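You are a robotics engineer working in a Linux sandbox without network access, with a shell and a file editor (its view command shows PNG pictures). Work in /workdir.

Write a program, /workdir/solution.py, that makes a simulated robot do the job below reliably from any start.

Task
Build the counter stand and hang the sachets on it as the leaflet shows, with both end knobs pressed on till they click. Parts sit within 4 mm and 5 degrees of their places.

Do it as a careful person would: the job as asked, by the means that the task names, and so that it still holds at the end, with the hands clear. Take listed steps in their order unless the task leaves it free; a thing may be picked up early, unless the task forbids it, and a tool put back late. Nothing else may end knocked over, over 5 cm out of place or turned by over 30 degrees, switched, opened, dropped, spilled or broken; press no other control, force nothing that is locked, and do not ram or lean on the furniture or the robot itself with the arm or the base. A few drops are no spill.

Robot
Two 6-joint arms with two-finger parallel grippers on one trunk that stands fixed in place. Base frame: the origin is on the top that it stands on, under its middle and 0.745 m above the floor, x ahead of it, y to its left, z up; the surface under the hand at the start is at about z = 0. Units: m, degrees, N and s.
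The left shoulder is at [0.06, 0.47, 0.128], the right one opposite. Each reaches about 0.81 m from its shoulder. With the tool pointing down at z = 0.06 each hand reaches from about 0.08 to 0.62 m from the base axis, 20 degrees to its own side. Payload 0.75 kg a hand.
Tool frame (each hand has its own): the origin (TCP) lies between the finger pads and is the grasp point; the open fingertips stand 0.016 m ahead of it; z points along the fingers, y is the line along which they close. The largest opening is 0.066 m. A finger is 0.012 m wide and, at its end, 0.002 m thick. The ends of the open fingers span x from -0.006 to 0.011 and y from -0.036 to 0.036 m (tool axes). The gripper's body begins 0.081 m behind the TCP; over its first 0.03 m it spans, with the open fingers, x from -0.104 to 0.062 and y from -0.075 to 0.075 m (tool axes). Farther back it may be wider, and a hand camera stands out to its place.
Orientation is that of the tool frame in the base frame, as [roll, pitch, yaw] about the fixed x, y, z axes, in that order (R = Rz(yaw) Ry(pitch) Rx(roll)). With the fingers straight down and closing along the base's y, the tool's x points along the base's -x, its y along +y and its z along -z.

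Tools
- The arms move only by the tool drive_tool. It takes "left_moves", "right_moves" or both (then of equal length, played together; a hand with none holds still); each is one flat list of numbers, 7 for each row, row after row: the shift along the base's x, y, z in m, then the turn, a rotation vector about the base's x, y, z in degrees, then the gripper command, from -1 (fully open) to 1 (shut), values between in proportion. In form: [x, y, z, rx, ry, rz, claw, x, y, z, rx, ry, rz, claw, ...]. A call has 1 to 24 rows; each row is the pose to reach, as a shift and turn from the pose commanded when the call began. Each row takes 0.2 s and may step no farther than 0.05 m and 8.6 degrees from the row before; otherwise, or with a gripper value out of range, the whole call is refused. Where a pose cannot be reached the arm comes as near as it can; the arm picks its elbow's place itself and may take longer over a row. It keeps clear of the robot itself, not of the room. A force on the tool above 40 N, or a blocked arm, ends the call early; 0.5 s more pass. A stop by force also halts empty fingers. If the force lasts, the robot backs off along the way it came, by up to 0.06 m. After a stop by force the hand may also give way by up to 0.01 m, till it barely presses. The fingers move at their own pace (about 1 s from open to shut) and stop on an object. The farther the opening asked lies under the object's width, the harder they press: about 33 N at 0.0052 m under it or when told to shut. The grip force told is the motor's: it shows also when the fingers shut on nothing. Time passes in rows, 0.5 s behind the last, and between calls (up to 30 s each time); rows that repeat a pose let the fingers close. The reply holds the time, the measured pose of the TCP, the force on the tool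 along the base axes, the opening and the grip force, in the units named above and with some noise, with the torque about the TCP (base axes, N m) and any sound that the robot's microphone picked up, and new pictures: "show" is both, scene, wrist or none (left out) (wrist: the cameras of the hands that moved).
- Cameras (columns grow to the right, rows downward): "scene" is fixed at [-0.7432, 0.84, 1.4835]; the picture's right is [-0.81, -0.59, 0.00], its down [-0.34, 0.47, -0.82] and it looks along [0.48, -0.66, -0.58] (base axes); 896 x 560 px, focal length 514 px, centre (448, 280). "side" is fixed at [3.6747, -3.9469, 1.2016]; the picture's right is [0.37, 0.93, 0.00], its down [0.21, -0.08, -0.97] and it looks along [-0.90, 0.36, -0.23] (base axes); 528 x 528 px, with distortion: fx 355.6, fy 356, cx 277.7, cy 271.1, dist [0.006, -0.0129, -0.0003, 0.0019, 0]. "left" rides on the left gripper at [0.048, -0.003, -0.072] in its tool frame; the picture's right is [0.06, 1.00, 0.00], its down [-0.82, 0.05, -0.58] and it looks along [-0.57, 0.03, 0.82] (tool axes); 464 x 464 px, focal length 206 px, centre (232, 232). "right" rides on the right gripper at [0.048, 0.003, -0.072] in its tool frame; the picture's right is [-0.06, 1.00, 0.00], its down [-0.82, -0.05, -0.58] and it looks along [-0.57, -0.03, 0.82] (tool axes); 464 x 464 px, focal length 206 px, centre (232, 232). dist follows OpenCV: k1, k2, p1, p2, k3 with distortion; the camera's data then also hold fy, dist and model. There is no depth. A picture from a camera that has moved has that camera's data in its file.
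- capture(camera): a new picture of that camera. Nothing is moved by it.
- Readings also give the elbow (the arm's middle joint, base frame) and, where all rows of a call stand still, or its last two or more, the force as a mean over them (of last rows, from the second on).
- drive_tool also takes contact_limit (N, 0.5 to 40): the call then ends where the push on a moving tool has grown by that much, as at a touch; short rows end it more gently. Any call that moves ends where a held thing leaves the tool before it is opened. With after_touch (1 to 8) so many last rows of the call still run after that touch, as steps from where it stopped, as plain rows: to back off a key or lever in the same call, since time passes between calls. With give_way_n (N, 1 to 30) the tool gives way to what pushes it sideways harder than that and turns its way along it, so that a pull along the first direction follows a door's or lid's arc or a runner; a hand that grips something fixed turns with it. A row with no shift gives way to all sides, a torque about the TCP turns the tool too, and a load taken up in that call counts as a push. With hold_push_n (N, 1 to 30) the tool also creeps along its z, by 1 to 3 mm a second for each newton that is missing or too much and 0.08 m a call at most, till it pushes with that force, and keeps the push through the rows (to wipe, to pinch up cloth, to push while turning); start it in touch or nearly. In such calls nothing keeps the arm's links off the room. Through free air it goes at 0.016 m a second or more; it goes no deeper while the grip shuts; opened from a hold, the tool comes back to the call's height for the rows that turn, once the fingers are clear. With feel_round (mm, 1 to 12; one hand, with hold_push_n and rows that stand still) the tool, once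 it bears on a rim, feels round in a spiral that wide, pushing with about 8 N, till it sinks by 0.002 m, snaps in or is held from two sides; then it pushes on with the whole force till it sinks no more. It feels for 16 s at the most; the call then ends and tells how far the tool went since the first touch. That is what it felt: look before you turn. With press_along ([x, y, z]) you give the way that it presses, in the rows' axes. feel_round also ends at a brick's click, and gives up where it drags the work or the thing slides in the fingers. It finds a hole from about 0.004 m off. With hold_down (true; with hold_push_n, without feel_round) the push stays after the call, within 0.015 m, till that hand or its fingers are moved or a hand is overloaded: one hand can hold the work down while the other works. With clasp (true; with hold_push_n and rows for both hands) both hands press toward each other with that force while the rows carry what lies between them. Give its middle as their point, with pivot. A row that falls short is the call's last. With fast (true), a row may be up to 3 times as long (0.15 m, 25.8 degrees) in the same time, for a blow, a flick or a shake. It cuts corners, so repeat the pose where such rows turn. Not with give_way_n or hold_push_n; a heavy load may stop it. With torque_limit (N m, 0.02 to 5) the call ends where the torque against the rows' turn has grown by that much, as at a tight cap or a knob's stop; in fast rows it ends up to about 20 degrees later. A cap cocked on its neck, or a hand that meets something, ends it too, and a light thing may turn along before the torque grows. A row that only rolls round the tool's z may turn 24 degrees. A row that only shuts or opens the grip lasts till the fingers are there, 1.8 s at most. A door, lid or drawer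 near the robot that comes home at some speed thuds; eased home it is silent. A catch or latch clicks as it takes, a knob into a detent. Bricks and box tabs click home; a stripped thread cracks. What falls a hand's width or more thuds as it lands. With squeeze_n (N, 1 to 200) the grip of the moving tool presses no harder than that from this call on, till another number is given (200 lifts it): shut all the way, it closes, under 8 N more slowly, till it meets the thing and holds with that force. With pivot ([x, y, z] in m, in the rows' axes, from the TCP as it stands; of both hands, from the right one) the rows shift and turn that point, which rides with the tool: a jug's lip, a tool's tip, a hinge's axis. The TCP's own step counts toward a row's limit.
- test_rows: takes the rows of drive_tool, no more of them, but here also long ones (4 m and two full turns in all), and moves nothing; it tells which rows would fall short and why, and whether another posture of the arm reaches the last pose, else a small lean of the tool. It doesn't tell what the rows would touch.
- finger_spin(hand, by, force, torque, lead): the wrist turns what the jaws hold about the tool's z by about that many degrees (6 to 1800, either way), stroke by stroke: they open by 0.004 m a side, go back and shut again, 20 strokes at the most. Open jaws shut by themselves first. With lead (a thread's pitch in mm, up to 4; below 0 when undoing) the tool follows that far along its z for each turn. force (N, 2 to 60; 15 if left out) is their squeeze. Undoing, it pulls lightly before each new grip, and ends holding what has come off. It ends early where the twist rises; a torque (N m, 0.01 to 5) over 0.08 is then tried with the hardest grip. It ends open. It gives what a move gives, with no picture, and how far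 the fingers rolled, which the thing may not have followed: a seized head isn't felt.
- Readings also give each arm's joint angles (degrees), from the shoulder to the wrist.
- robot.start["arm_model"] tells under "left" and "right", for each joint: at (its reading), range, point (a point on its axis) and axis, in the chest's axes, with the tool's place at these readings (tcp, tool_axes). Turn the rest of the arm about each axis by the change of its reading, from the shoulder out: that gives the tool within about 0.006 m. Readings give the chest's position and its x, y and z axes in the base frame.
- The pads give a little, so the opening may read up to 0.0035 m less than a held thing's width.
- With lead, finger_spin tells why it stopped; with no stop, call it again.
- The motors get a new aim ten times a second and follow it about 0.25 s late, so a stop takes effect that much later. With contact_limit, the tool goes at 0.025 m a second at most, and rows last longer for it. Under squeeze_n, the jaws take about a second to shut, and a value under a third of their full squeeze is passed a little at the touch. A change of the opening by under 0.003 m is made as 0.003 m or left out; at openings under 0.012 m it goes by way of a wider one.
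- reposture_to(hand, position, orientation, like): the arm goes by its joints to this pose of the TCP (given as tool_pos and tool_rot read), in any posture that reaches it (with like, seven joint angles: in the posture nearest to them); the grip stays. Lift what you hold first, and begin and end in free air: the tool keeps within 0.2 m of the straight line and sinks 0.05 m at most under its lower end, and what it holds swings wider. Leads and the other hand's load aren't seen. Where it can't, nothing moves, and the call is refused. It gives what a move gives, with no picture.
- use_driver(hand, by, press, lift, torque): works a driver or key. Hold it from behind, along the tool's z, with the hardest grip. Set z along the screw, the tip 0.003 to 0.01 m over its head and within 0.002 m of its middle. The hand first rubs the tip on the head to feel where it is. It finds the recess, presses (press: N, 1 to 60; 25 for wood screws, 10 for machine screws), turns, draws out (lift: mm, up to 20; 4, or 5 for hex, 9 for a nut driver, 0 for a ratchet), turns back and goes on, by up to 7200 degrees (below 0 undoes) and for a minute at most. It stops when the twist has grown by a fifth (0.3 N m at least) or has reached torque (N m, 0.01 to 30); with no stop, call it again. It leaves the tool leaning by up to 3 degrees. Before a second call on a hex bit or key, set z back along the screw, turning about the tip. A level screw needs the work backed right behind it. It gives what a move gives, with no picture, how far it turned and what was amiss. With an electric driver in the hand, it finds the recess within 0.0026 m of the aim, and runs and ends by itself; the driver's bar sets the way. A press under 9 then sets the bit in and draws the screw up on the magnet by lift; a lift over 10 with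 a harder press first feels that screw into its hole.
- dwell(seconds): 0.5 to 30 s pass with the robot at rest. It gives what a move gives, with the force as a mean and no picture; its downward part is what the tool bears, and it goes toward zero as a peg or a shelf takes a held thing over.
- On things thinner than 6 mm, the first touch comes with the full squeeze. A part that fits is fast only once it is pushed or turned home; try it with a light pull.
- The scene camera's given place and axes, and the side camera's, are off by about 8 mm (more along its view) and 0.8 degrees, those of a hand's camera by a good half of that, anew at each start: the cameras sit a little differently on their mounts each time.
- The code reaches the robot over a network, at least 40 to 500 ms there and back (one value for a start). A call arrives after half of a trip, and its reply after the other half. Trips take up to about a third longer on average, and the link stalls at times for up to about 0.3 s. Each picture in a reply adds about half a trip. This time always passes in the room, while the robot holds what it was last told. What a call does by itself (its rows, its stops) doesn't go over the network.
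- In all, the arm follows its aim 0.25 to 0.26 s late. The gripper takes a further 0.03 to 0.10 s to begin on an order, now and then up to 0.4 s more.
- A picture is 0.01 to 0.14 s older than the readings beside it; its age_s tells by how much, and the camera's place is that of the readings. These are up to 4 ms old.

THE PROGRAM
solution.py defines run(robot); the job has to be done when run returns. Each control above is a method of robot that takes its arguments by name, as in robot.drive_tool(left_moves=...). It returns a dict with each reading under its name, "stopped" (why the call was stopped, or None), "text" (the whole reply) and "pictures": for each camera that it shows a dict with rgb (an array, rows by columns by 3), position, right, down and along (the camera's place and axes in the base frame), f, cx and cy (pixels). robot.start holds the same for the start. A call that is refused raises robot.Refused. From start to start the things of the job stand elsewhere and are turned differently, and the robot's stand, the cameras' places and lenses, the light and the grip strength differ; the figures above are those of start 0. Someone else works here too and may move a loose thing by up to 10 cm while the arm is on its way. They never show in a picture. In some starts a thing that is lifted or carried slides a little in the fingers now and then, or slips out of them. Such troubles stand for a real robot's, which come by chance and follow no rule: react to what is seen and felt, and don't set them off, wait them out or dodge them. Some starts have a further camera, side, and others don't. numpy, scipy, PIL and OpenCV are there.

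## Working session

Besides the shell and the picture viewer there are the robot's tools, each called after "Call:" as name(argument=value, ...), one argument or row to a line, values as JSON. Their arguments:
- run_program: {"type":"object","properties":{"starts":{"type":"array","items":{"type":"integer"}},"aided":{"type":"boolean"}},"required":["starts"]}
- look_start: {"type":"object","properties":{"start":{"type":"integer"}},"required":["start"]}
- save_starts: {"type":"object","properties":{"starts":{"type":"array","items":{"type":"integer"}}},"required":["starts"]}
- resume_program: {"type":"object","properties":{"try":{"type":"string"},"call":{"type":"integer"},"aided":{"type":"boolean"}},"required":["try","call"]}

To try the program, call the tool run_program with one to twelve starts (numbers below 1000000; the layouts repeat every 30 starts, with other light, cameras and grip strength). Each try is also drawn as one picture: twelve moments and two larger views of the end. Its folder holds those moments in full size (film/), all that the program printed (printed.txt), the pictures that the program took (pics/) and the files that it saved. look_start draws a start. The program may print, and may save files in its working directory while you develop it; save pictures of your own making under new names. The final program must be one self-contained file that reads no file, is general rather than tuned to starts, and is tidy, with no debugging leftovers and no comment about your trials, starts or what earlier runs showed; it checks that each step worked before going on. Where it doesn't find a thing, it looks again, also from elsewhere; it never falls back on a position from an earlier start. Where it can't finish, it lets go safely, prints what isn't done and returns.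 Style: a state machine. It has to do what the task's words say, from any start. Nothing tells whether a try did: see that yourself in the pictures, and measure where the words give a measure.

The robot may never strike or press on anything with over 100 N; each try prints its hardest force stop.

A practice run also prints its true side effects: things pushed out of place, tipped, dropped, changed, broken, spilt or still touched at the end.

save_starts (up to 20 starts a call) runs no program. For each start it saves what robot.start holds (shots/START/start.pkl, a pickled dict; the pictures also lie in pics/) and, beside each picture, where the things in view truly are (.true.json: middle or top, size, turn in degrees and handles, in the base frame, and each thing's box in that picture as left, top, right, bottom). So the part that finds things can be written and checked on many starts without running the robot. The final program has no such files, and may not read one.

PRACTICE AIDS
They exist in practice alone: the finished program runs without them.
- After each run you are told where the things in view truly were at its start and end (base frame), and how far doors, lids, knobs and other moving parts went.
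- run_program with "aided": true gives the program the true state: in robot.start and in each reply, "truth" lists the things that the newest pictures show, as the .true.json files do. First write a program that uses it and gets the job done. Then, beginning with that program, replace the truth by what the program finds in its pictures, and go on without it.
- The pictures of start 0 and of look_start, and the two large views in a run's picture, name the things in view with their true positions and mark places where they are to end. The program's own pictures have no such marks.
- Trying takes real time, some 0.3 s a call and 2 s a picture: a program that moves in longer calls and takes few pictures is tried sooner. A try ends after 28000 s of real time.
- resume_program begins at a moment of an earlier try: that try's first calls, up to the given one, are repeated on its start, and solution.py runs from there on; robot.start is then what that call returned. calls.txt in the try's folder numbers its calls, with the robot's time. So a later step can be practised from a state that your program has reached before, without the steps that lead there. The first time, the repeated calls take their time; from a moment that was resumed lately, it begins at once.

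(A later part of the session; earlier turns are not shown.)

View /workdir/v/a.png

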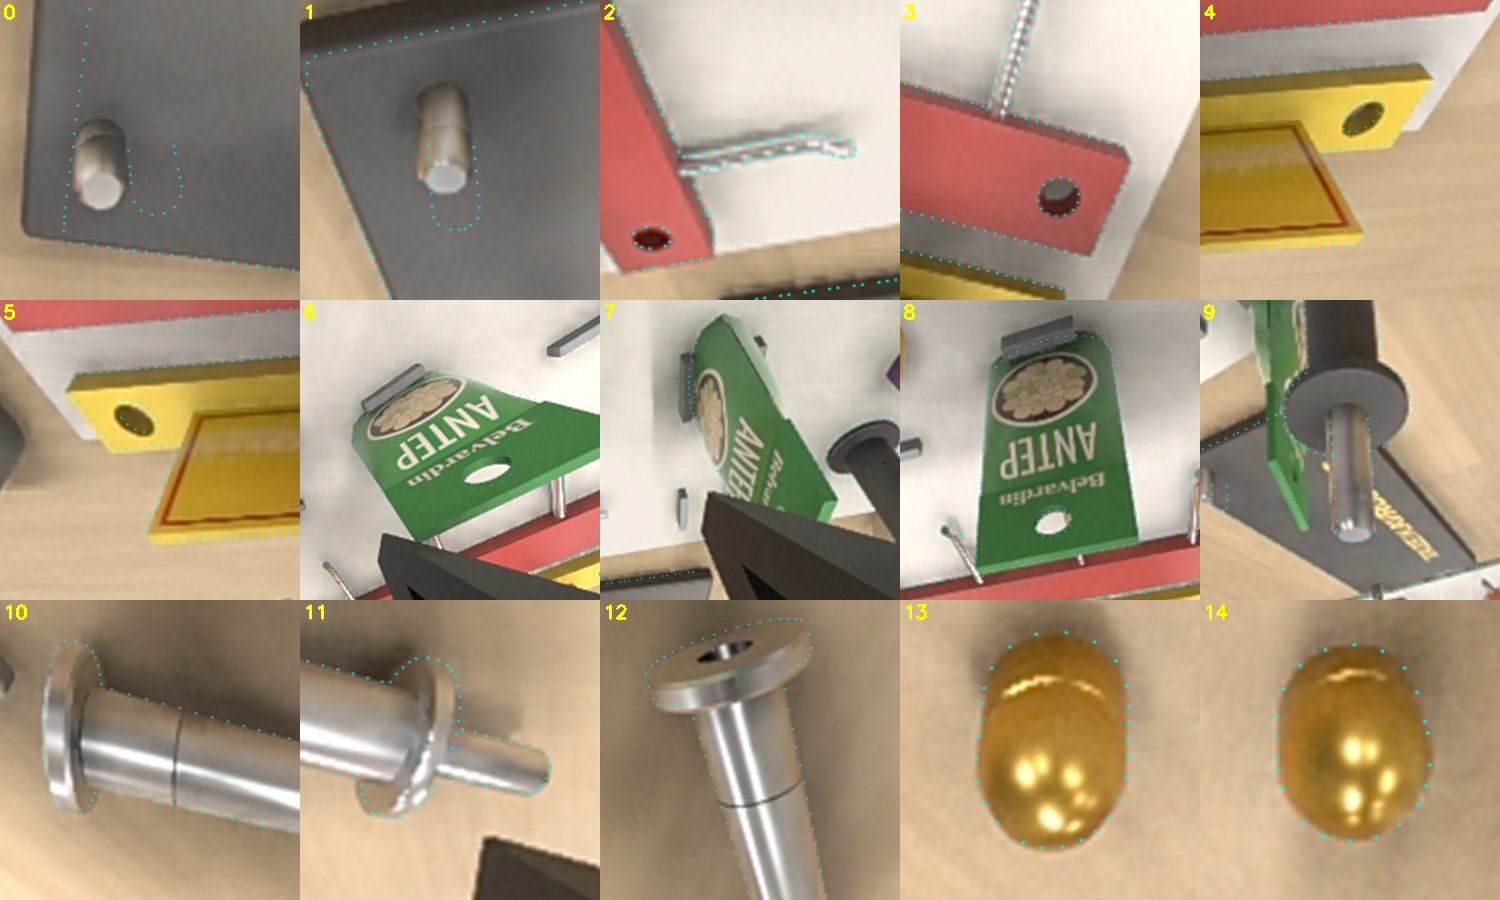

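```bash
cd /workdir && wc -l src/*.py dev/*.py && cat src/10_geom.py src/20_calib.py
```

```text
  197 src/10_geom.py
  225 src/20_calib.py
  156 src/30_motion.py
  172 src/40_shapes.py
  186 src/50_fit.py
    9 dev/cache.py
   13 dev/e_survey.py
   79 dev/ex.py
   55 dev/fit.py
   17 dev/fr.py
   14 dev/rec.py
   66 dev/sfm.py
   10 dev/t.py
   83 dev/u.py
 1282 total
import itertools
import math
from collections import namedtuple

import cv2
import numpy as np
from scipy import ndimage, sparse
from scipy.sparse.csgraph import connected_components
from scipy.spatial import ConvexHull, cKDTree
from scipy.spatial.transform import Rotation

cv2.setNumThreads(1)

# ----------------------------------------------------------------------------
# Geometry.  Poses are 4 x 4 matrices; lengths are metres, angles radians.
# ----------------------------------------------------------------------------
MM = 1e-3
DEG = math.pi / 180
EX, EY, EZ = np.eye(3)


def unit(v):
    v = np.asarray(v, float)
    return v / np.maximum(np.linalg.norm(v, axis=-1, keepdims=True), 1e-12)


def norm(v):
    return np.linalg.norm(v, axis=-1)


def skew(v):
    s = np.zeros(v.shape[:-1] + (3, 3))
    s[..., 0, 1], s[..., 0, 2], s[..., 1, 2] = -v[..., 2], v[..., 1], -v[..., 0]
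    return s - s.swapaxes(-1, -2)


def rot(rotvec):
    return cv2.Rodrigues(np.asarray(rotvec, float).reshape(3, 1))[0]


def rotvec(R):
    return Rotation.from_matrix(R).as_rotvec()


def axis_rot(axis, angle):
    """Turn(s) about the coordinate axis 0, 1 or 2."""
    c, s = np.cos(angle), np.sin(angle)
    i, j = (axis + 1) % 3, (axis + 2) % 3
    R = np.zeros(np.shape(angle) + (3, 3))
    R[..., axis, axis] = 1
    R[..., i, i], R[..., j, j], R[..., j, i], R[..., i, j] = c, c, s, -s
    return R


def pose(p=(0, 0, 0), R=np.eye(3)):
    p, R = np.asarray(p, float), np.asarray(R, float)
    T = np.zeros(np.broadcast_shapes(p.shape[:-1], R.shape[:-2]) + (4, 4))
    T[..., :3, :3], T[..., :3, 3], T[..., 3, 3] = R, p, 1
    return T


def flat_pose(x, y, z, yaw):
    return pose((x, y, z), axis_rot(2, yaw))


def inv(T):
    Rt = T[..., :3, :3].swapaxes(-1, -2)
    return pose(-(Rt @ T[..., :3, 3:])[..., 0], Rt)


def apply(T, points):
    return np.asarray(points, float) @ T[:3, :3].T + T[:3, 3]


def shifted(T, d):
    T = T.copy()
    T[..., :3, 3] += d
    return T


def turned(T, R, about):
    """T turned by R (base axes) about a point."""
    return pose(about - R @ about, R) @ T


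def blend(A, B, s):
    turn = rotvec(B[:3, :3] @ A[:3, :3].T)
    return pose(A[:3, 3] + s * (B[:3, 3] - A[:3, 3]), rot(s * turn) @ A[:3, :3])


def gap(A, B):
    """Distance and angle between two poses."""
    cos = (np.sum(A[:3, :3] * B[:3, :3]) - 1) / 2
    return norm(A[:3, 3] - B[:3, 3]), math.acos(np.clip(cos, -1, 1))


def angle(u, v):
    return math.acos(np.clip(unit(u) @ unit(v), -1, 1))


def wrap(a):
    return (a + math.pi) % (2 * math.pi) - math.pi


def yaw_of(v):
    return math.atan2(v[1], v[0])


def frame(z, x):
    """Axes with the given z and with x as near as can be to the given x."""
    z = unit(z)
    x = unit(np.asarray(x, float) - z * (z @ x))
    return np.column_stack([x, np.cross(z, x), z])


def swing(u, v):
    """The smallest turn that takes direction u to direction v."""
    return rot(unit(np.cross(u, v)) * angle(u, v))


def hand_axes(yaw, lean=0.0, roll=0.0):
    """Fingers down, leaning toward `yaw`; unrolled, the camera looks that way too."""
    return axis_rot(2, yaw) @ axis_rot(1, math.pi - lean) @ axis_rot(2, roll)


# ----------------------------------------------------------------------------
# Arm kinematics.  Joints: waist, shoulder, elbow, forearm, wrist, tool roll.
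# ----------------------------------------------------------------------------
HANDS = ("left", "right")
SHOULDER = {"left": np.array([0.06, 0.47, 0.128]), "right": np.array([0.06, -0.47, 0.128])}
JOINT_SIGN = {"left": np.array([-1, 1, 1, -1, 1, -1]), "right": np.ones(6)}
UPPER_ARM = np.array([0.05955, 0.0, 0.3])
FOREARM, HAND_LENGTH = 0.3, 0.1997
TOOL_AXES = np.array([[0, 0, 1.0], [0, 1, 0], [-1, 0, 0]])
JOINT_LOW = np.array([-170, -98, 14, -165, -100, -170]) * DEG
JOINT_HIGH = np.array([170, 66, 168, 165, 122, 170]) * DEG


def chain(hand, q):
    """Elbow, wrist, joint axes and tool pose; q may be a stack of joint vectors."""
    A0 = axis_rot(2, q[..., 0])
    elbow = SHOULDER[hand] + A0 @ axis_rot(1, q[..., 1]) @ UPPER_ARM
    A2 = A0 @ axis_rot(1, q[..., 1] + q[..., 2] - math.pi / 2)
    wrist = elbow + A2[..., 0] * FOREARM
    A4 = A2 @ axis_rot(0, q[..., 3]) @ axis_rot(1, q[..., 4])
    axes = np.stack([A0[..., 2], A0[..., 1], A0[..., 1], A2[..., 0], A4[..., 1], A4[..., 0]], -2)
    tool = pose(wrist + A4[..., 0] * HAND_LENGTH, A4 @ axis_rot(0, q[..., 5]) @ TOOL_AXES)
    return elbow, wrist, axes, tool


def fk(hand, q):
    return chain(hand, q)[3]


def ik(hand, T):
    """Joints for tool pose(s), elbow up and wrist bent down; NaN out of reach."""
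    w = T[..., :3, 3] - T[..., :3, 2] * HAND_LENGTH - SHOULDER[hand]
    r, d, a = np.hypot(w[..., 0], w[..., 1]), norm(w), norm(UPPER_ARM)
    cos = (a * a + d * d - FOREARM ** 2) / (2 * a * d)
    rise = np.arctan2(w[..., 2], r) + np.arccos(np.where(np.abs(cos) <= 1, cos, np.nan))
    q0 = np.arctan2(w[..., 1], w[..., 0])
    q1 = math.pi / 2 - rise - math.atan2(UPPER_ARM[0], UPPER_ARM[2])
    slope = np.arctan2(w[..., 2] - a * np.sin(rise), r - a * np.cos(rise))
    M = (axis_rot(2, q0) @ axis_rot(1, -slope)).swapaxes(-1, -2) @ T[..., :3, :3] @ TOOL_AXES.T
    return np.stack([q0, q1, math.pi / 2 - q1 - slope,
                     np.arctan2(M[..., 1, 0], -M[..., 2, 0]),
                     np.arccos(np.clip(M[..., 0, 0], -1, 1)),
                     np.arctan2(M[..., 0, 1], M[..., 0, 2])], -1)


def joint_points(hand, elbow, wrist):
    return np.array([SHOULDER[hand], SHOULDER[hand], elbow, elbow, wrist, wrist])


def gravity_torque(hand, q, load=0.0):
    """What the arm's weight and a load at the TCP (kg) put on each joint."""
    elbow, wrist, axes, tool = chain(hand, q)
    points = joint_points(hand, elbow, wrist)
    masses = [(1, 0.8, 0.4 * points[1] + 0.6 * elbow), (2, 0.6, 0.55 * elbow + 0.45 * wrist),
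              (5, 0.75, apply(tool, (-0.012, 0, -0.125))), (5, load, tool[:3, 3])]
    torque = np.zeros(6)
    for last, kg, at in masses:
        lever = at - points[:last + 1]
        torque[:last + 1] += 9.8 * kg * (axes[:last + 1, 1] * lever[:, 0] - axes[:last + 1, 0] * lever[:, 1])
    return torque


def read_tool(reply, hand):
    R = Rotation.from_euler("xyz", reply[hand + "_tool_rot"], degrees=True).as_matrix()
    return pose(reply[hand + "_tool_pos"], R)


def read_camera(picture):
    axes = np.array([picture["right"], picture["down"], picture["along"]], float).T
    return pose(picture["position"], Rotation.from_matrix(axes).as_matrix())


# ----------------------------------------------------------------------------
# Calibration.  The readings are off by joint offsets, a tilt of each arm's
# base and the camera's seat; a bundle adjustment on the hand pictures finds them.
# ----------------------------------------------------------------------------
class ArmModel:
    """Turns read poses into true ones and back."""
    OFFSET, TILT, SHIFT, CAM_SHIFT, CAM_TURN, FLEX = (
        slice(0, 6), slice(6, 8), slice(8, 11), slice(11, 14), slice(14, 17), slice(17, 20))
    SIGMA = np.r_[[2 * DEG] * 6, [0.5 * DEG] * 2, [0.7 * MM] * 3, [4 * MM] * 3, [0.3 * DEG] * 3,
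                  [0.05 * DEG, 0.1 * DEG, 0.2 * DEG]]

    def __init__(self, hand, nominal_mount):
        self.hand = hand
        self.nominal_mount = nominal_mount
        self.params = np.zeros(len(self.SIGMA))

    def base(self, params):
        R = rot([*params[self.TILT], 0])
        return shifted(turned(np.eye(4), R, SHOULDER[self.hand]), params[self.SHIFT])

    def mount(self, params=None):
        params = self.params if params is None else params
        return pose(self.nominal_mount[:3, 3] + params[self.CAM_SHIFT],
                    rot(params[self.CAM_TURN]) @ self.nominal_mount[:3, :3])

    def offsets(self, q, params):
        flex = np.zeros(6)
        flex[[1, 2, 4]] = params[self.FLEX]
        return params[self.OFFSET] + flex * gravity_torque(self.hand, q)

    def tool(self, q, params=None):
        """True tool pose at read joints q."""
        params = self.params if params is None else params
        return self.base(params) @ fk(self.hand, q + self.offsets(q, params))

    def rough_joints(self, T):
        """Read joints for true tool pose(s), leaving out the flex."""
        return ik(self.hand, inv(self.base(self.params)) @ T) - self.params[self.OFFSET]

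    def joints(self, T):
        q = self.rough_joints(T)
        return q + self.params[self.OFFSET] - self.offsets(q, self.params)


class View:
    """One picture from a hand camera with the arm's state when it was taken."""

    def __init__(self, model, picture, width):
        self.model, self.hand, self.width = model, model.hand, width
        self.rgb = np.ascontiguousarray(picture["rgb"])
        self.f = float(picture["f"])
        self.centre = np.array([picture["cx"], picture["cy"]]) - 0.5
        self.read = read_camera(picture)
        self.gain = np.ones(3, np.float32)
        self.screens = []
        self.place()

    def place(self):
        self.q = ik(self.hand, self.read @ inv(self.model.nominal_mount))
        self.tool = self.model.tool(self.q)
        self.set_camera(self.tool @ self.model.mount())

    def set_camera(self, T):
        self.T, self.eye, self.R = T, T[:3, 3], T[:3, :3]

    def project(self, points):
        """Pixels and depths of base-frame points."""
        c = (points - self.eye) @ self.R
        return c[..., :2] / np.maximum(c[..., 2:], 5 * MM) * self.f + self.centre, c[..., 2]

    def rays(self, pixels):
        n = (np.asarray(pixels, float) - self.centre) / self.f
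        return unit(np.concatenate([n, np.ones(n.shape[:-1] + (1,))], -1) @ self.R.T)

    def on_plane(self, pixels, z):
        d = self.rays(pixels)
        return self.eye + d * ((z - self.eye[2]) / np.minimum(d[..., 2], -1e-3))[..., None]

    def colours(self, pixels):
        """Balanced colours (0..1) at a two-dimensional array of pixels."""
        samples = cv2.remap(self.rgb, pixels.astype(np.float32), None, cv2.INTER_LINEAR, borderMode=cv2.BORDER_REPLICATE)
        return samples * (self.gain / 255)

    def inside(self, pixels, depth, border=2):
        h, w = self.rgb.shape[:2]
        u, v = pixels[..., 0], pixels[..., 1]
        return (depth > 0.01) & (u >= border) & (v >= border) & (u <= w - 1 - border) & (v <= h - 1 - border)


def steady_dark(views):
    """Per pixel, how bright it gets over the views: only the fingers stay dark."""
    return np.percentile([v.rgb.max(2) for v in views], 80, axis=0).astype(np.float32)


def feature_tracks(views):
    """SIFT tracks as (view index, track index, pixel) per observation."""
    sift = cv2.SIFT_create(900, contrastThreshold=0.012, enable_precise_upscale=True)
    fingers = {h: cv2.dilate((steady_dark([v for v in views if v.hand == h]) < 75).astype(np.uint8),
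                             np.ones((9, 9), np.uint8)) for h in HANDS}
    pixels, descriptors, rays = [], [], []
    for view in views:
        keys, d = sift.detectAndCompute(cv2.cvtColor(view.rgb, cv2.COLOR_RGB2GRAY), 1 - fingers[view.hand])
        pixels.append(np.array([k.pt for k in keys]))
        descriptors.append(np.sqrt(d / d.sum(1, keepdims=True)))
        rays.append(view.rays(pixels[-1]))
    first = np.cumsum([0] + [len(p) for p in pixels])
    links = []
    for a, b in itertools.combinations(range(len(views)), 2):
        A, B = views[a], views[b]
        if A.R[:, 2] @ B.R[:, 2] < 0.35:
            continue
        alike = descriptors[a] @ descriptors[b].T
        i, j = np.arange(len(alike)), alike.argmax(1)
        best, mutual = alike[i, j], alike.max(0)[j] == alike[i, j]
        alike[i, j] = 0
        off_plane = np.abs(np.sum(np.cross(rays[a], rays[b][j]) * unit(A.eye - B.eye), 1))
        keep = mutual & (1 - best < 0.64 * (1 - alike.max(1))) & (off_plane < 0.2)
        i, j = i[keep], j[keep]
        if len(i) < 14:
            continue
        _, inliers = cv2.findEssentialMat((pixels[a][i] - A.centre) / A.f, (pixels[b][j] - B.centre) / B.f,
                                          np.eye(3), cv2.USAC_FAST, 0.99, 1.0 / A.f)
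        if inliers is not None and inliers.sum() >= 12:
            keep = inliers.ravel() > 0
            links.append(np.column_stack([i[keep] + first[a], j[keep] + first[b]]))
    links = np.vstack(links)
    graph = sparse.coo_matrix((np.ones(len(links)), links.T), (first[-1], first[-1]))
    track = connected_components(graph, directed=False)[1]
    owner = np.repeat(np.arange(len(views)), np.diff(first))
    length = np.bincount(track)
    distinct = np.bincount(np.unique(track * len(views) + owner) // len(views))
    keep = ((length >= 3) & (length == distinct))[track]
    return owner[keep], np.unique(track[keep], return_inverse=True)[1], np.vstack(pixels)[keep]


def camera_jacobian(view):
    """How the view's camera shifts and turns with each parameter of its arm."""
    model, columns = view.model, []
    T0 = model.tool(view.q) @ model.mount()
    for step in np.eye(len(model.params)) * 1e-5:
        T = model.tool(view.q, model.params + step) @ model.mount(model.params + step)
        turn = T[:3, :3] @ T0[:3, :3].T
        columns.append(np.r_[T[:3, 3] - T0[:3, 3], turn[2, 1], turn[0, 2], turn[1, 0]] / 1e-5)
    return np.array(columns).T


class Bundle:
    """Fits both arm models to the feature tracks of a set of views."""
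    VIEW_SIGMA = np.r_[[0.15 * MM] * 3, [0.02 * DEG] * 3]
    PIXEL_SIGMA = 0.5

    def __init__(self, models, views):
        self.models, self.views = models, views
        self.owner, self.track, self.pixels = feature_tracks(views)
        self.count = self.track.max() + 1
        some = np.zeros(self.count, int)
        some[self.track] = np.arange(len(self.track))
        self.origin = np.array([views[k].eye for k in self.owner[some]])
        self.bearing = np.array([views[self.owner[i]].rays(self.pixels[i]) for i in some])
        self.nearness = np.full(self.count, 2.0)
        self.noise = np.zeros((len(views), 6))
        self.error = np.zeros(len(self.track))

    def points(self):
        return self.origin + self.bearing / self.nearness[:, None]

    def step(self, scale, extra=None):
        """One robust Gauss-Newton step; `extra` adds (Hessian, gradient) on the arm parameters."""
        views, k, t, n, m = self.views, self.owner, self.track, self.count, len(self.views)
        eye = np.array([v.eye for v in views]) + self.noise[:, :3]
        Rt = np.array([rot(e[3:]) @ v.R for v, e in zip(views, self.noise)])[k].swapaxes(1, 2)
        f, centre = np.array([v.f for v in views])[k, None], np.array([v.centre for v in views])[k]
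        u1 = unit(np.cross(self.bearing, (0.3, 0.5, 0.8)))
        u2 = np.cross(self.bearing, u1)
        world = self.bearing[t] + self.nearness[t, None] * (self.origin[t] - eye[k])
        c = (Rt @ world[..., None])[..., 0]
        z = np.maximum(c[:, 2:], 0.05)
        miss = c[:, :2] / z * f + centre - self.pixels
        self.error = norm(miss)
        weight = 1 / np.sqrt(1 + (self.error[:, None] / scale) ** 2) / self.PIXEL_SIGMA
        J = np.concatenate([np.broadcast_to(np.eye(2), (len(k), 2, 2)), -(c[:, :2] / z)[..., None]], 2)
        J = J @ Rt * (f / z * weight)[..., None]
        miss = (miss * weight)[..., None]
        Jc = np.concatenate([-J * self.nearness[t, None, None], J @ skew(world)], 2)
        Jp = J @ np.stack([u1[t], u2[t], self.origin[t] - eye[k]], 2)

        def summed(index, size, values):
            total = np.zeros((size,) + values.shape[1:])
            np.add.at(total, index, values)
            return total

        def diagonal(blocks):
            return sparse.bsr_matrix((blocks, np.arange(len(blocks)), np.arange(len(blocks) + 1))).tocsr()

        JcT, JpT = Jc.swapaxes(1, 2), Jp.swapaxes(1, 2)
        point_inverse = diagonal(np.linalg.inv(summed(t, n, JpT @ Jp) + np.diag([1, 1, 0.3])))
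        point_gradient = summed(t, n, JpT @ miss).ravel()
        rows, columns = np.broadcast_arrays(6 * k[:, None, None] + np.arange(6)[:, None],
                                            3 * t[:, None, None] + np.arange(3))
        mixed = sparse.csr_matrix(((JcT @ Jp).ravel(), (rows.ravel(), columns.ravel())), (6 * m, 3 * n))
        S = (diagonal(summed(k, m, JcT @ Jc)) - mixed @ point_inverse @ mixed.T).toarray()
        g = summed(k, m, JcT @ miss).ravel() - mixed @ (point_inverse @ point_gradient)

        size = len(ArmModel.SIGMA)
        A = np.hstack([np.zeros((6 * m, 2 * size)), np.eye(6 * m)])
        for i, view in enumerate(views):
            at = HANDS.index(view.hand) * size
            A[6 * i:6 * i + 6, at:at + size] = camera_jacobian(view)
        prior = np.r_[ArmModel.SIGMA, ArmModel.SIGMA, np.tile(self.VIEW_SIGMA, m)] ** -2.0
        now = np.r_[self.models["left"].params, self.models["right"].params, self.noise.ravel()]
        H, g = A.T @ S @ A + np.diag(prior), A.T @ g + prior * now
        if extra is not None:
            H[:2 * size, :2 * size] += extra[0]
            g[:2 * size] += extra[1]
        change = -np.linalg.solve(H, g)
        moved = -(point_inverse @ (point_gradient + mixed.T @ (A @ change))).reshape(n, 3)
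        for i, hand in enumerate(HANDS):
            self.models[hand].params += change[i * size:(i + 1) * size]
        self.noise += change[2 * size:].reshape(m, 6)
        self.bearing = unit(self.bearing + u1 * moved[:, :1] + u2 * moved[:, 1:2])
        self.nearness = np.clip(self.nearness + moved[:, 2], 0.05, 15)
        for view in views:
            view.place()
```

```bash
cd /workdir && cat src/30_motion.py src/40_shapes.py
```

```text
# ----------------------------------------------------------------------------
# Motion.  Paths are rows of read joints.  The joints sag and stick, so the
# commands lead the path by what gravity and friction will take away.
# ----------------------------------------------------------------------------
class Trouble(Exception):
    """A step did not come off; the state machine looks again and goes on from what it sees."""


ROW_SHIFT, ROW_TURN, ROWS_PER_CALL = 0.05, 8.6 * DEG, 24
WIDEST = 0.066
FAST, STEADY, SLOW, CREEP = 0.04, 0.025, 0.01, 0.003      # metres a row
SHAKE = (2.5, -2.5, 2.2, -2.0, 1.7, -1.4, 1.0, -0.5, 0.0)   # in frictions; frees stuck joints


def claw_for(width):
    return float(np.clip(1 - 2 * width / WIDEST, -1, 1))


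def divided(path, step=1.5 * DEG):
    """The same joint path with points no farther apart than `step`."""
    path = np.asarray(path, float)
    parts = [np.linspace(a, b, int(np.abs(b - a).max() / step) + 2)[1:] for a, b in zip(path, path[1:])]
    return np.vstack([path[:1]] + parts)


def strides(hand, path):
    """The tool's shift and turn from each point of a joint path to the next."""
    T = fk(hand, np.asarray(path))
    cos = (np.sum(T[1:, :3, :3] * T[:-1, :3, :3], (1, 2)) - 1) / 2
    return norm(np.diff(T[:, :3, 3], axis=0)), np.arccos(np.clip(cos, -1, 1))


def paced(paths, speed):
    """Joint paths cut into equally many rows that start and end gently."""
    paths = {hand: divided(path) for hand, path in paths.items()}
    effort = {}
    for hand, path in paths.items():
        shift, turn = strides(hand, path)
        swing_ = np.maximum(turn, 0.7 * np.abs(np.diff(path, axis=0)).max(1))
        effort[hand] = np.r_[0, np.cumsum(np.maximum(shift / speed, swing_ / min(7 * DEG, 5 * speed)) + 1e-9)]
    rows = np.arange(math.ceil(max(e[-1] for e in effort.values()) + (1.2 if speed > SLOW else 0))) + 0.5
    share = np.cumsum(np.minimum(np.minimum(rows, rows[::-1]) + 0.3, 1.8 if speed > SLOW else 0.5))
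    return {hand: np.column_stack([np.interp(share / share[-1] * effort[hand][-1], effort[hand], joint)
                                   for joint in path.T]) for hand, path in paths.items()}


class Arm:
    """One arm: its model, its latest readings and what it was last told."""
    SAG = np.array([0, 0.18, 0.155, 0.9, 0.7, 3.0]) * DEG          # per N m
    FRICTION = np.array([0.19, 0.23, 0.14, 0.24, 0.22, 0.24]) * DEG
    FRICTION_PER_LOAD = np.array([0, 0.084, 0.097, 0, 0, 0]) * DEG

    def __init__(self, hand, start):
        self.hand = hand
        self.model = ArmModel(hand, inv(read_tool(start, hand)) @ read_camera(start["pictures"][hand]))
        self.claw, self.load = -1.0, 0.0
        self.read(start)
        self.command = self.balanced(self.q)

    def read(self, reply):
        self.q = ik(self.hand, read_tool(reply, self.hand))
        self.width = reply[self.hand + "_width"]

    @property
    def tool(self):
        return self.model.tool(self.q)

    def balanced(self, q):
        """The command under which a joint without friction would rest at q."""
        return q - self.SAG * gravity_torque(self.hand, q, self.load)

    def friction(self, q):
        return self.FRICTION + self.FRICTION_PER_LOAD * np.abs(gravity_torque(self.hand, q, self.load))

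    def commands(self, rows, ending):
        """Commands for path rows; `ending` gives the lead of the closing rows, in frictions."""
        way, reached, commands = np.zeros(6), self.q, []
        for q in rows:
            moves = np.abs(q - reached) > 0.04 * DEG
            way, reached = np.where(moves, np.sign(q - reached), way), np.where(moves, q, reached)
            commands.append(self.balanced(q) + way * self.friction(q))
        if ending is SHAKE:
            way = np.where(way == 0, 1, way)
        self.way = way
        return np.array(commands + [self.balanced(rows[-1]) + lead * way * self.friction(rows[-1]) for lead in ending])

    def line(self, goal, start=None):
        """Joint path along a straight line to a true tool pose."""
        start = self.tool if start is None else start
        distance, turn = gap(start, goal)
        steps = np.linspace(0, 1, int(max(distance / 0.01, turn / (3 * DEG))) + 2)
        path = np.array([self.model.joints(blend(start, goal, s)) for s in steps])
        if not np.isfinite(path).all():
            raise Trouble("a move of the %s hand is out of reach" % self.hand)
        return path


class Rig:
    """The robot's controls, with both arms' state kept up to date."""
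    HOLD = (1, 1, 0)

    def __init__(self, robot):
        self.robot = robot
        self.arms = {hand: Arm(hand, robot.start) for hand in HANDS}
        self.reply = robot.start

    def call(self, name, **arguments):
        try:
            self.reply = getattr(self.robot, name)(**arguments)
        except self.robot.Refused as refusal:
            raise Trouble("%s was refused: %s" % (name, refusal))
        for hand, arm in self.arms.items():
            if hand + "_tool_pos" in self.reply:
                arm.read(self.reply)
        return self.reply

    def play(self, commands, show="none", **options):
        """Sends equally long joint commands as rows, in as many calls as they need."""
        commands = {hand: np.vstack([self.arms[hand].command, c]) for hand, c in commands.items()}
        pieces = np.max([np.maximum(shift / ROW_SHIFT, turn / ROW_TURN) for shift, turn in
                         (strides(hand, c) for hand, c in commands.items())], 0) // 0.97 + 1
        at = np.concatenate([i + np.arange(1, n + 1) / n for i, n in enumerate(pieces)])
        calls = np.array_split(at, math.ceil(len(at) / ROWS_PER_CALL))
        for part in calls:
            moves = {}
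            for hand, c in commands.items():
                arm = self.arms[hand]
                rows = np.column_stack([np.interp(part, np.arange(len(c)), joint) for joint in c.T])
                begin, poses = fk(hand, arm.command), fk(hand, rows)
                turns = rotvec(poses[:, :3, :3] @ begin[:3, :3].T) / DEG
                moves[hand + "_moves"] = np.column_stack(
                    [poses[:, :3, 3] - begin[:3, 3], turns, np.full(len(rows), arm.claw)]).ravel().tolist()
                arm.command = rows[-1]
            reply = self.call("drive_tool", **moves, **options, show=show if part is calls[-1] else "none")
            if reply["stopped"]:
                for hand in commands:
                    self.arms[hand].command = self.arms[hand].balanced(self.arms[hand].q)
                raise Trouble("the move was stopped: %s" % reply["stopped"])
        return reply

    def follow(self, paths, speed=FAST, ending=HOLD, **options):
        rows = paced({hand: np.vstack([self.arms[hand].q, path]) for hand, path in paths.items()}, speed)
        return self.play({hand: self.arms[hand].commands(r, ending) for hand, r in rows.items()}, **options)

    def synchronise(self, hand):
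        """Commands the present pose outright, so that what the arm was last told is known."""
        arm = self.arms[hand]
        command = arm.balanced(arm.q)
        T = fk(hand, command)
        self.call("reposture_to", hand=hand, position=T[:3, 3].tolist(),
                  orientation=Rotation.from_matrix(T[:3, :3]).as_euler("xyz", degrees=True).tolist())
        arm.command = command

    def look(self, hand):
        picture = self.call("capture", camera=hand)["pictures"][hand]
        return View(self.arms[hand].model, picture, self.arms[hand].width)
# ----------------------------------------------------------------------------
# Shapes.  Each is a few convex pieces (given in mm): z up, x to the front,
# the origin under the middle of the thing or of its line of pins.
# ----------------------------------------------------------------------------
PIN_Y = 115 * MM
FOOT_TOP, FOOT_PIN_TOP = 12 * MM, 32 * MM
POST_SHOULDER, POST_TOP = 106 * MM, 136 * MM
RAIL_TOP, HEADER_BAR_TOP = 10 * MM, 7 * MM
PEG_YS, PEG_Z, PEG_RADIUS = np.array([-93, -31, 31, 93]) * MM, 5 * MM, 2.25 * MM
PEG_KNEE, PEG_TIP = np.array([50, 0, 5]) * MM, np.array([61, 0, 11]) * MM
SACHET_TOP, SACHET_HOLE_Z, HOLE_RADIUS = 90 * MM, 77.5 * MM, 5.5 * MM
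KNOB_TOP = 23 * MM
TRAY_TOP = 8 * MM


def box(xs, ys, zs):
    return np.array(list(itertools.product(xs, ys, zs)), float)


def lathe(*rings, y=0, sides=20):
    """Corners of a turned piece; a ring is (z, radius) or (z, x radius, y radius)."""
    a = (np.arange(sides) + 0.5) * 2 * math.pi / sides
    grow = 2 / (1 + math.cos(math.pi / sides))
    return np.vstack([np.column_stack([grow * ring[1] * np.cos(a), y + grow * ring[-1] * np.sin(a),
                                       np.full(sides, ring[0])]) for ring in rings])


def rod(a, b, radius):
    a, b = np.asarray(a, float), np.asarray(b, float)
    return a + lathe((0, radius), (norm(b - a), radius), sides=8) @ frame(b - a, EY).T


def hull_planes(corners):
    """Planes (n, d) of a convex piece: n . p + d <= 0 inside."""
    return np.unique(ConvexHull(corners).equations.round(6), axis=0)


def thinned(points, cell):
    return points[np.unique(np.round(points / cell), axis=0, return_index=True)[1]]


Edges = namedtuple("Edges", "point along face other_face out painted")


class Shape:
    """Outline samples for fitting, planes for hiding and a point cloud for keeping clear."""
    SPACING = 3 * MM

    def __init__(self, kind, painted, bare=(), holes=(), symmetry=1):
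        self.kind, self.symmetry = kind, symmetry
        self.pieces = [np.asarray(piece) * MM for piece in [*painted, *bare]]
        self.planes = [hull_planes(piece) for piece in self.pieces]
        self.painted_planes = self.planes[:len(painted)]
        self.corners = np.vstack(self.pieces)
        self.middle = (self.corners.min(0) + self.corners.max(0)) / 2
        self.radius = norm(self.corners - self.middle).max()
        samples = [self.piece_edges(i, i < len(painted)) for i in range(len(self.pieces))]
        samples += [self.rim(np.array(centre) * MM, normal) for centre, normal in holes]
        self.edges = Edges(*(np.concatenate(column) for column in zip(*samples)))
        self.cloud = thinned(np.vstack([self.corners] + [self.skin(piece) for piece in self.pieces]), 3.5 * MM)

    def depth(self, points):
        """About how far points lie outside each piece (below 0: inside)."""
        return np.array([(points @ p[:, :3].T + p[:, 3]).max(-1) for p in self.planes])

    def piece_edges(self, index, painted):
        hull, rows = ConvexHull(self.pieces[index]), []
        for face, (corners, neighbours) in enumerate(zip(hull.simplices, hull.neighbors)):
            for skip, other in enumerate(neighbours):
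                n1, n2 = hull.equations[[face, other], :3]
                if other > face and n1 @ n2 < 0.9995:
                    a, b = hull.points[np.delete(corners, skip)]
                    count = max(1, round(norm(b - a) / self.SPACING))
                    rows += [(a + (b - a) * (i + 0.5) / count, unit(b - a), n1, n2, unit(n1 + n2), painted)
                             for i in range(count)]
        edges = Edges(*map(np.array, zip(*rows)))
        free = self.depth(edges.point + 0.4 * MM * edges.out).min(0) > 0.1 * MM
        return [column[free] for column in edges]

    @staticmethod
    def rim(centre, normal, count=14):
        a = np.arange(count) * 2 * math.pi / count
        radial = np.column_stack([np.cos(a), np.sin(a), 0 * a]) @ frame(normal, EY).T
        face = np.tile(normal, (count, 1))
        return [centre + HOLE_RADIUS * radial, np.cross(face, radial), face, 0 * face, -radial, np.ones(count, bool)]

    @staticmethod
    def skin(piece):
        points = []
        for a, b, c in piece[ConvexHull(piece).simplices]:
            a, b, c = sorted((a, b, c), key=lambda p: -norm(a + b + c - 3 * p))
            u, v = np.meshgrid(np.linspace(0, 1, int(max(norm(b - a), norm(c - a)) / (2.5 * MM)) + 2),
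                               np.linspace(0, 1, int(norm(c - b) / (2.5 * MM)) + 2))
            points.append(a + u.reshape(-1, 1) * (b - a + v.reshape(-1, 1) * (c - b)))
        return np.vstack(points)


def pin(low, high, y=0):
    return lathe((low, 4.5), (high - 1.2, 4.5), (high, 3.3), y=y, sides=12)


ROUND = 0       # symmetry of a thing that looks the same however it is turned about its z
FOOT = Shape("foot", [box((-25, 95), (-130, 130), (0, 12))], [pin(12, 32, y) for y in (-115, 115)])
POST = Shape("post", [lathe((0, 15), (3, 15)), lathe((3, 9), (103, 9)), lathe((103, 15), (106, 15))],
             [pin(106, 136)], symmetry=ROUND)
RAIL = Shape("rail", [box((-15, 15), (-130, 130), (0, 10))],
             [rod(a + (0, y, 0), b + (0, y, 0), 2.25) for y in PEG_YS / MM
              for a, b in ((np.array([15, 0, 5]), PEG_KNEE / MM), (PEG_KNEE / MM, PEG_TIP / MM))],
             [((0, y, z), up * EZ) for y in (-115, 115) for z, up in ((10, 1), (0, -1))])
HEADER = Shape("header", [box((-11, 11), (-130, 130), (0, 7)), box((-2, 2), (-95, 95), (7, 62))],
               holes=[((0, y, z), up * EZ) for y in (-115, 115) for z, up in ((7, 1), (0, -1))])
SACHET = Shape("sachet", [np.vstack([lathe((0, 10, 24), (45, 10, 24)), box((-1.5, 1.5), (-24, 24), [58])]),
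                          box((-1.5, 1.5), (-24, 24), (58, 90))],
               holes=[((0, 0, 77.5), side * EX) for side in (1, -1)], symmetry=2)
KNOB = Shape("knob", [lathe((0, 10), (13, 10), (17, 9.1), (20, 7.1), (22, 4.4), (23, 1), sides=16)], symmetry=ROUND)


class Thing:
    """A part of the job and where it is believed to be."""

    def __init__(self, shape, colour, T):
        self.shape, self.colour, self.T = shape, colour, T
        self.placed = False

    def __str__(self):
        return "%s %s" % (self.colour, self.shape.kind)

    @property
    def middle(self):
        return apply(self.T, self.shape.middle)

    @property
    def upright(self):
        return self.T[2, 2] > math.cos(25 * DEG)

    def planes(self):
        return moved_planes(self.shape.planes, self.T)

    def cloud(self):
        return apply(self.T, self.shape.cloud)


def moved_planes(pieces, T):
    back = inv(T)
    return [planes @ back for planes in pieces]


def pierced(eye, points, pieces, reach=1.0):
    """Which rays from the eye meet a convex piece within `reach` times the way to their points."""
    if not pieces or not len(points):
        return np.zeros(len(points), bool)
    planes, first = np.vstack(pieces), np.cumsum([0] + [len(p) for p in pieces[:-1]])
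    slope = (points - eye) @ planes[:, :3].T
    t = -(planes[:, :3] @ eye + planes[:, 3]) / np.where(slope == 0, 1e-12, slope)
    enter = np.maximum.reduceat(np.where(slope < 0, t, 0), first, axis=1)
    leave = np.minimum.reduceat(np.where(slope >= 0, t, reach), first, axis=1)
    return (enter < leave).any(1)


# The hand, in its tool frame.  A finger's sections are (z, half width, thickness).
FINGER = ((15, 5, 1.5), (0, 8, 5.5), (-20, 16, 14), (-50, 31, 26), (-60, 33, 26), (-77, 22, 26))
HAND_BOXES = (((-22, 22), (-75, 75), (-102, -77)), ((-42, 18), (-24, 24), (-140, -102)),
              ((-120, -42), (-26, 26), (-140, -99)), ((22, 62), (-13, 13), (-97, -76)),
              ((-38, 38), (-38, 38), (-225, -140)))
FINGER_PLANES = [hull_planes(np.vstack([box((-w, w), (0, side * t), [z]) for z, w, t in FINGER]) * MM)
                 for side in (1, -1)]
HAND_PLANES = [hull_planes(box(*extent) * MM) for extent in HAND_BOXES]


def finger_planes(tool, width, margin=2 * MM):
    return [moved_planes([planes - (0, 0, 0, margin)], tool @ pose((0, side * width / 2, 0)))[0]
            for planes, side in zip(FINGER_PLANES, (1, -1))]
```

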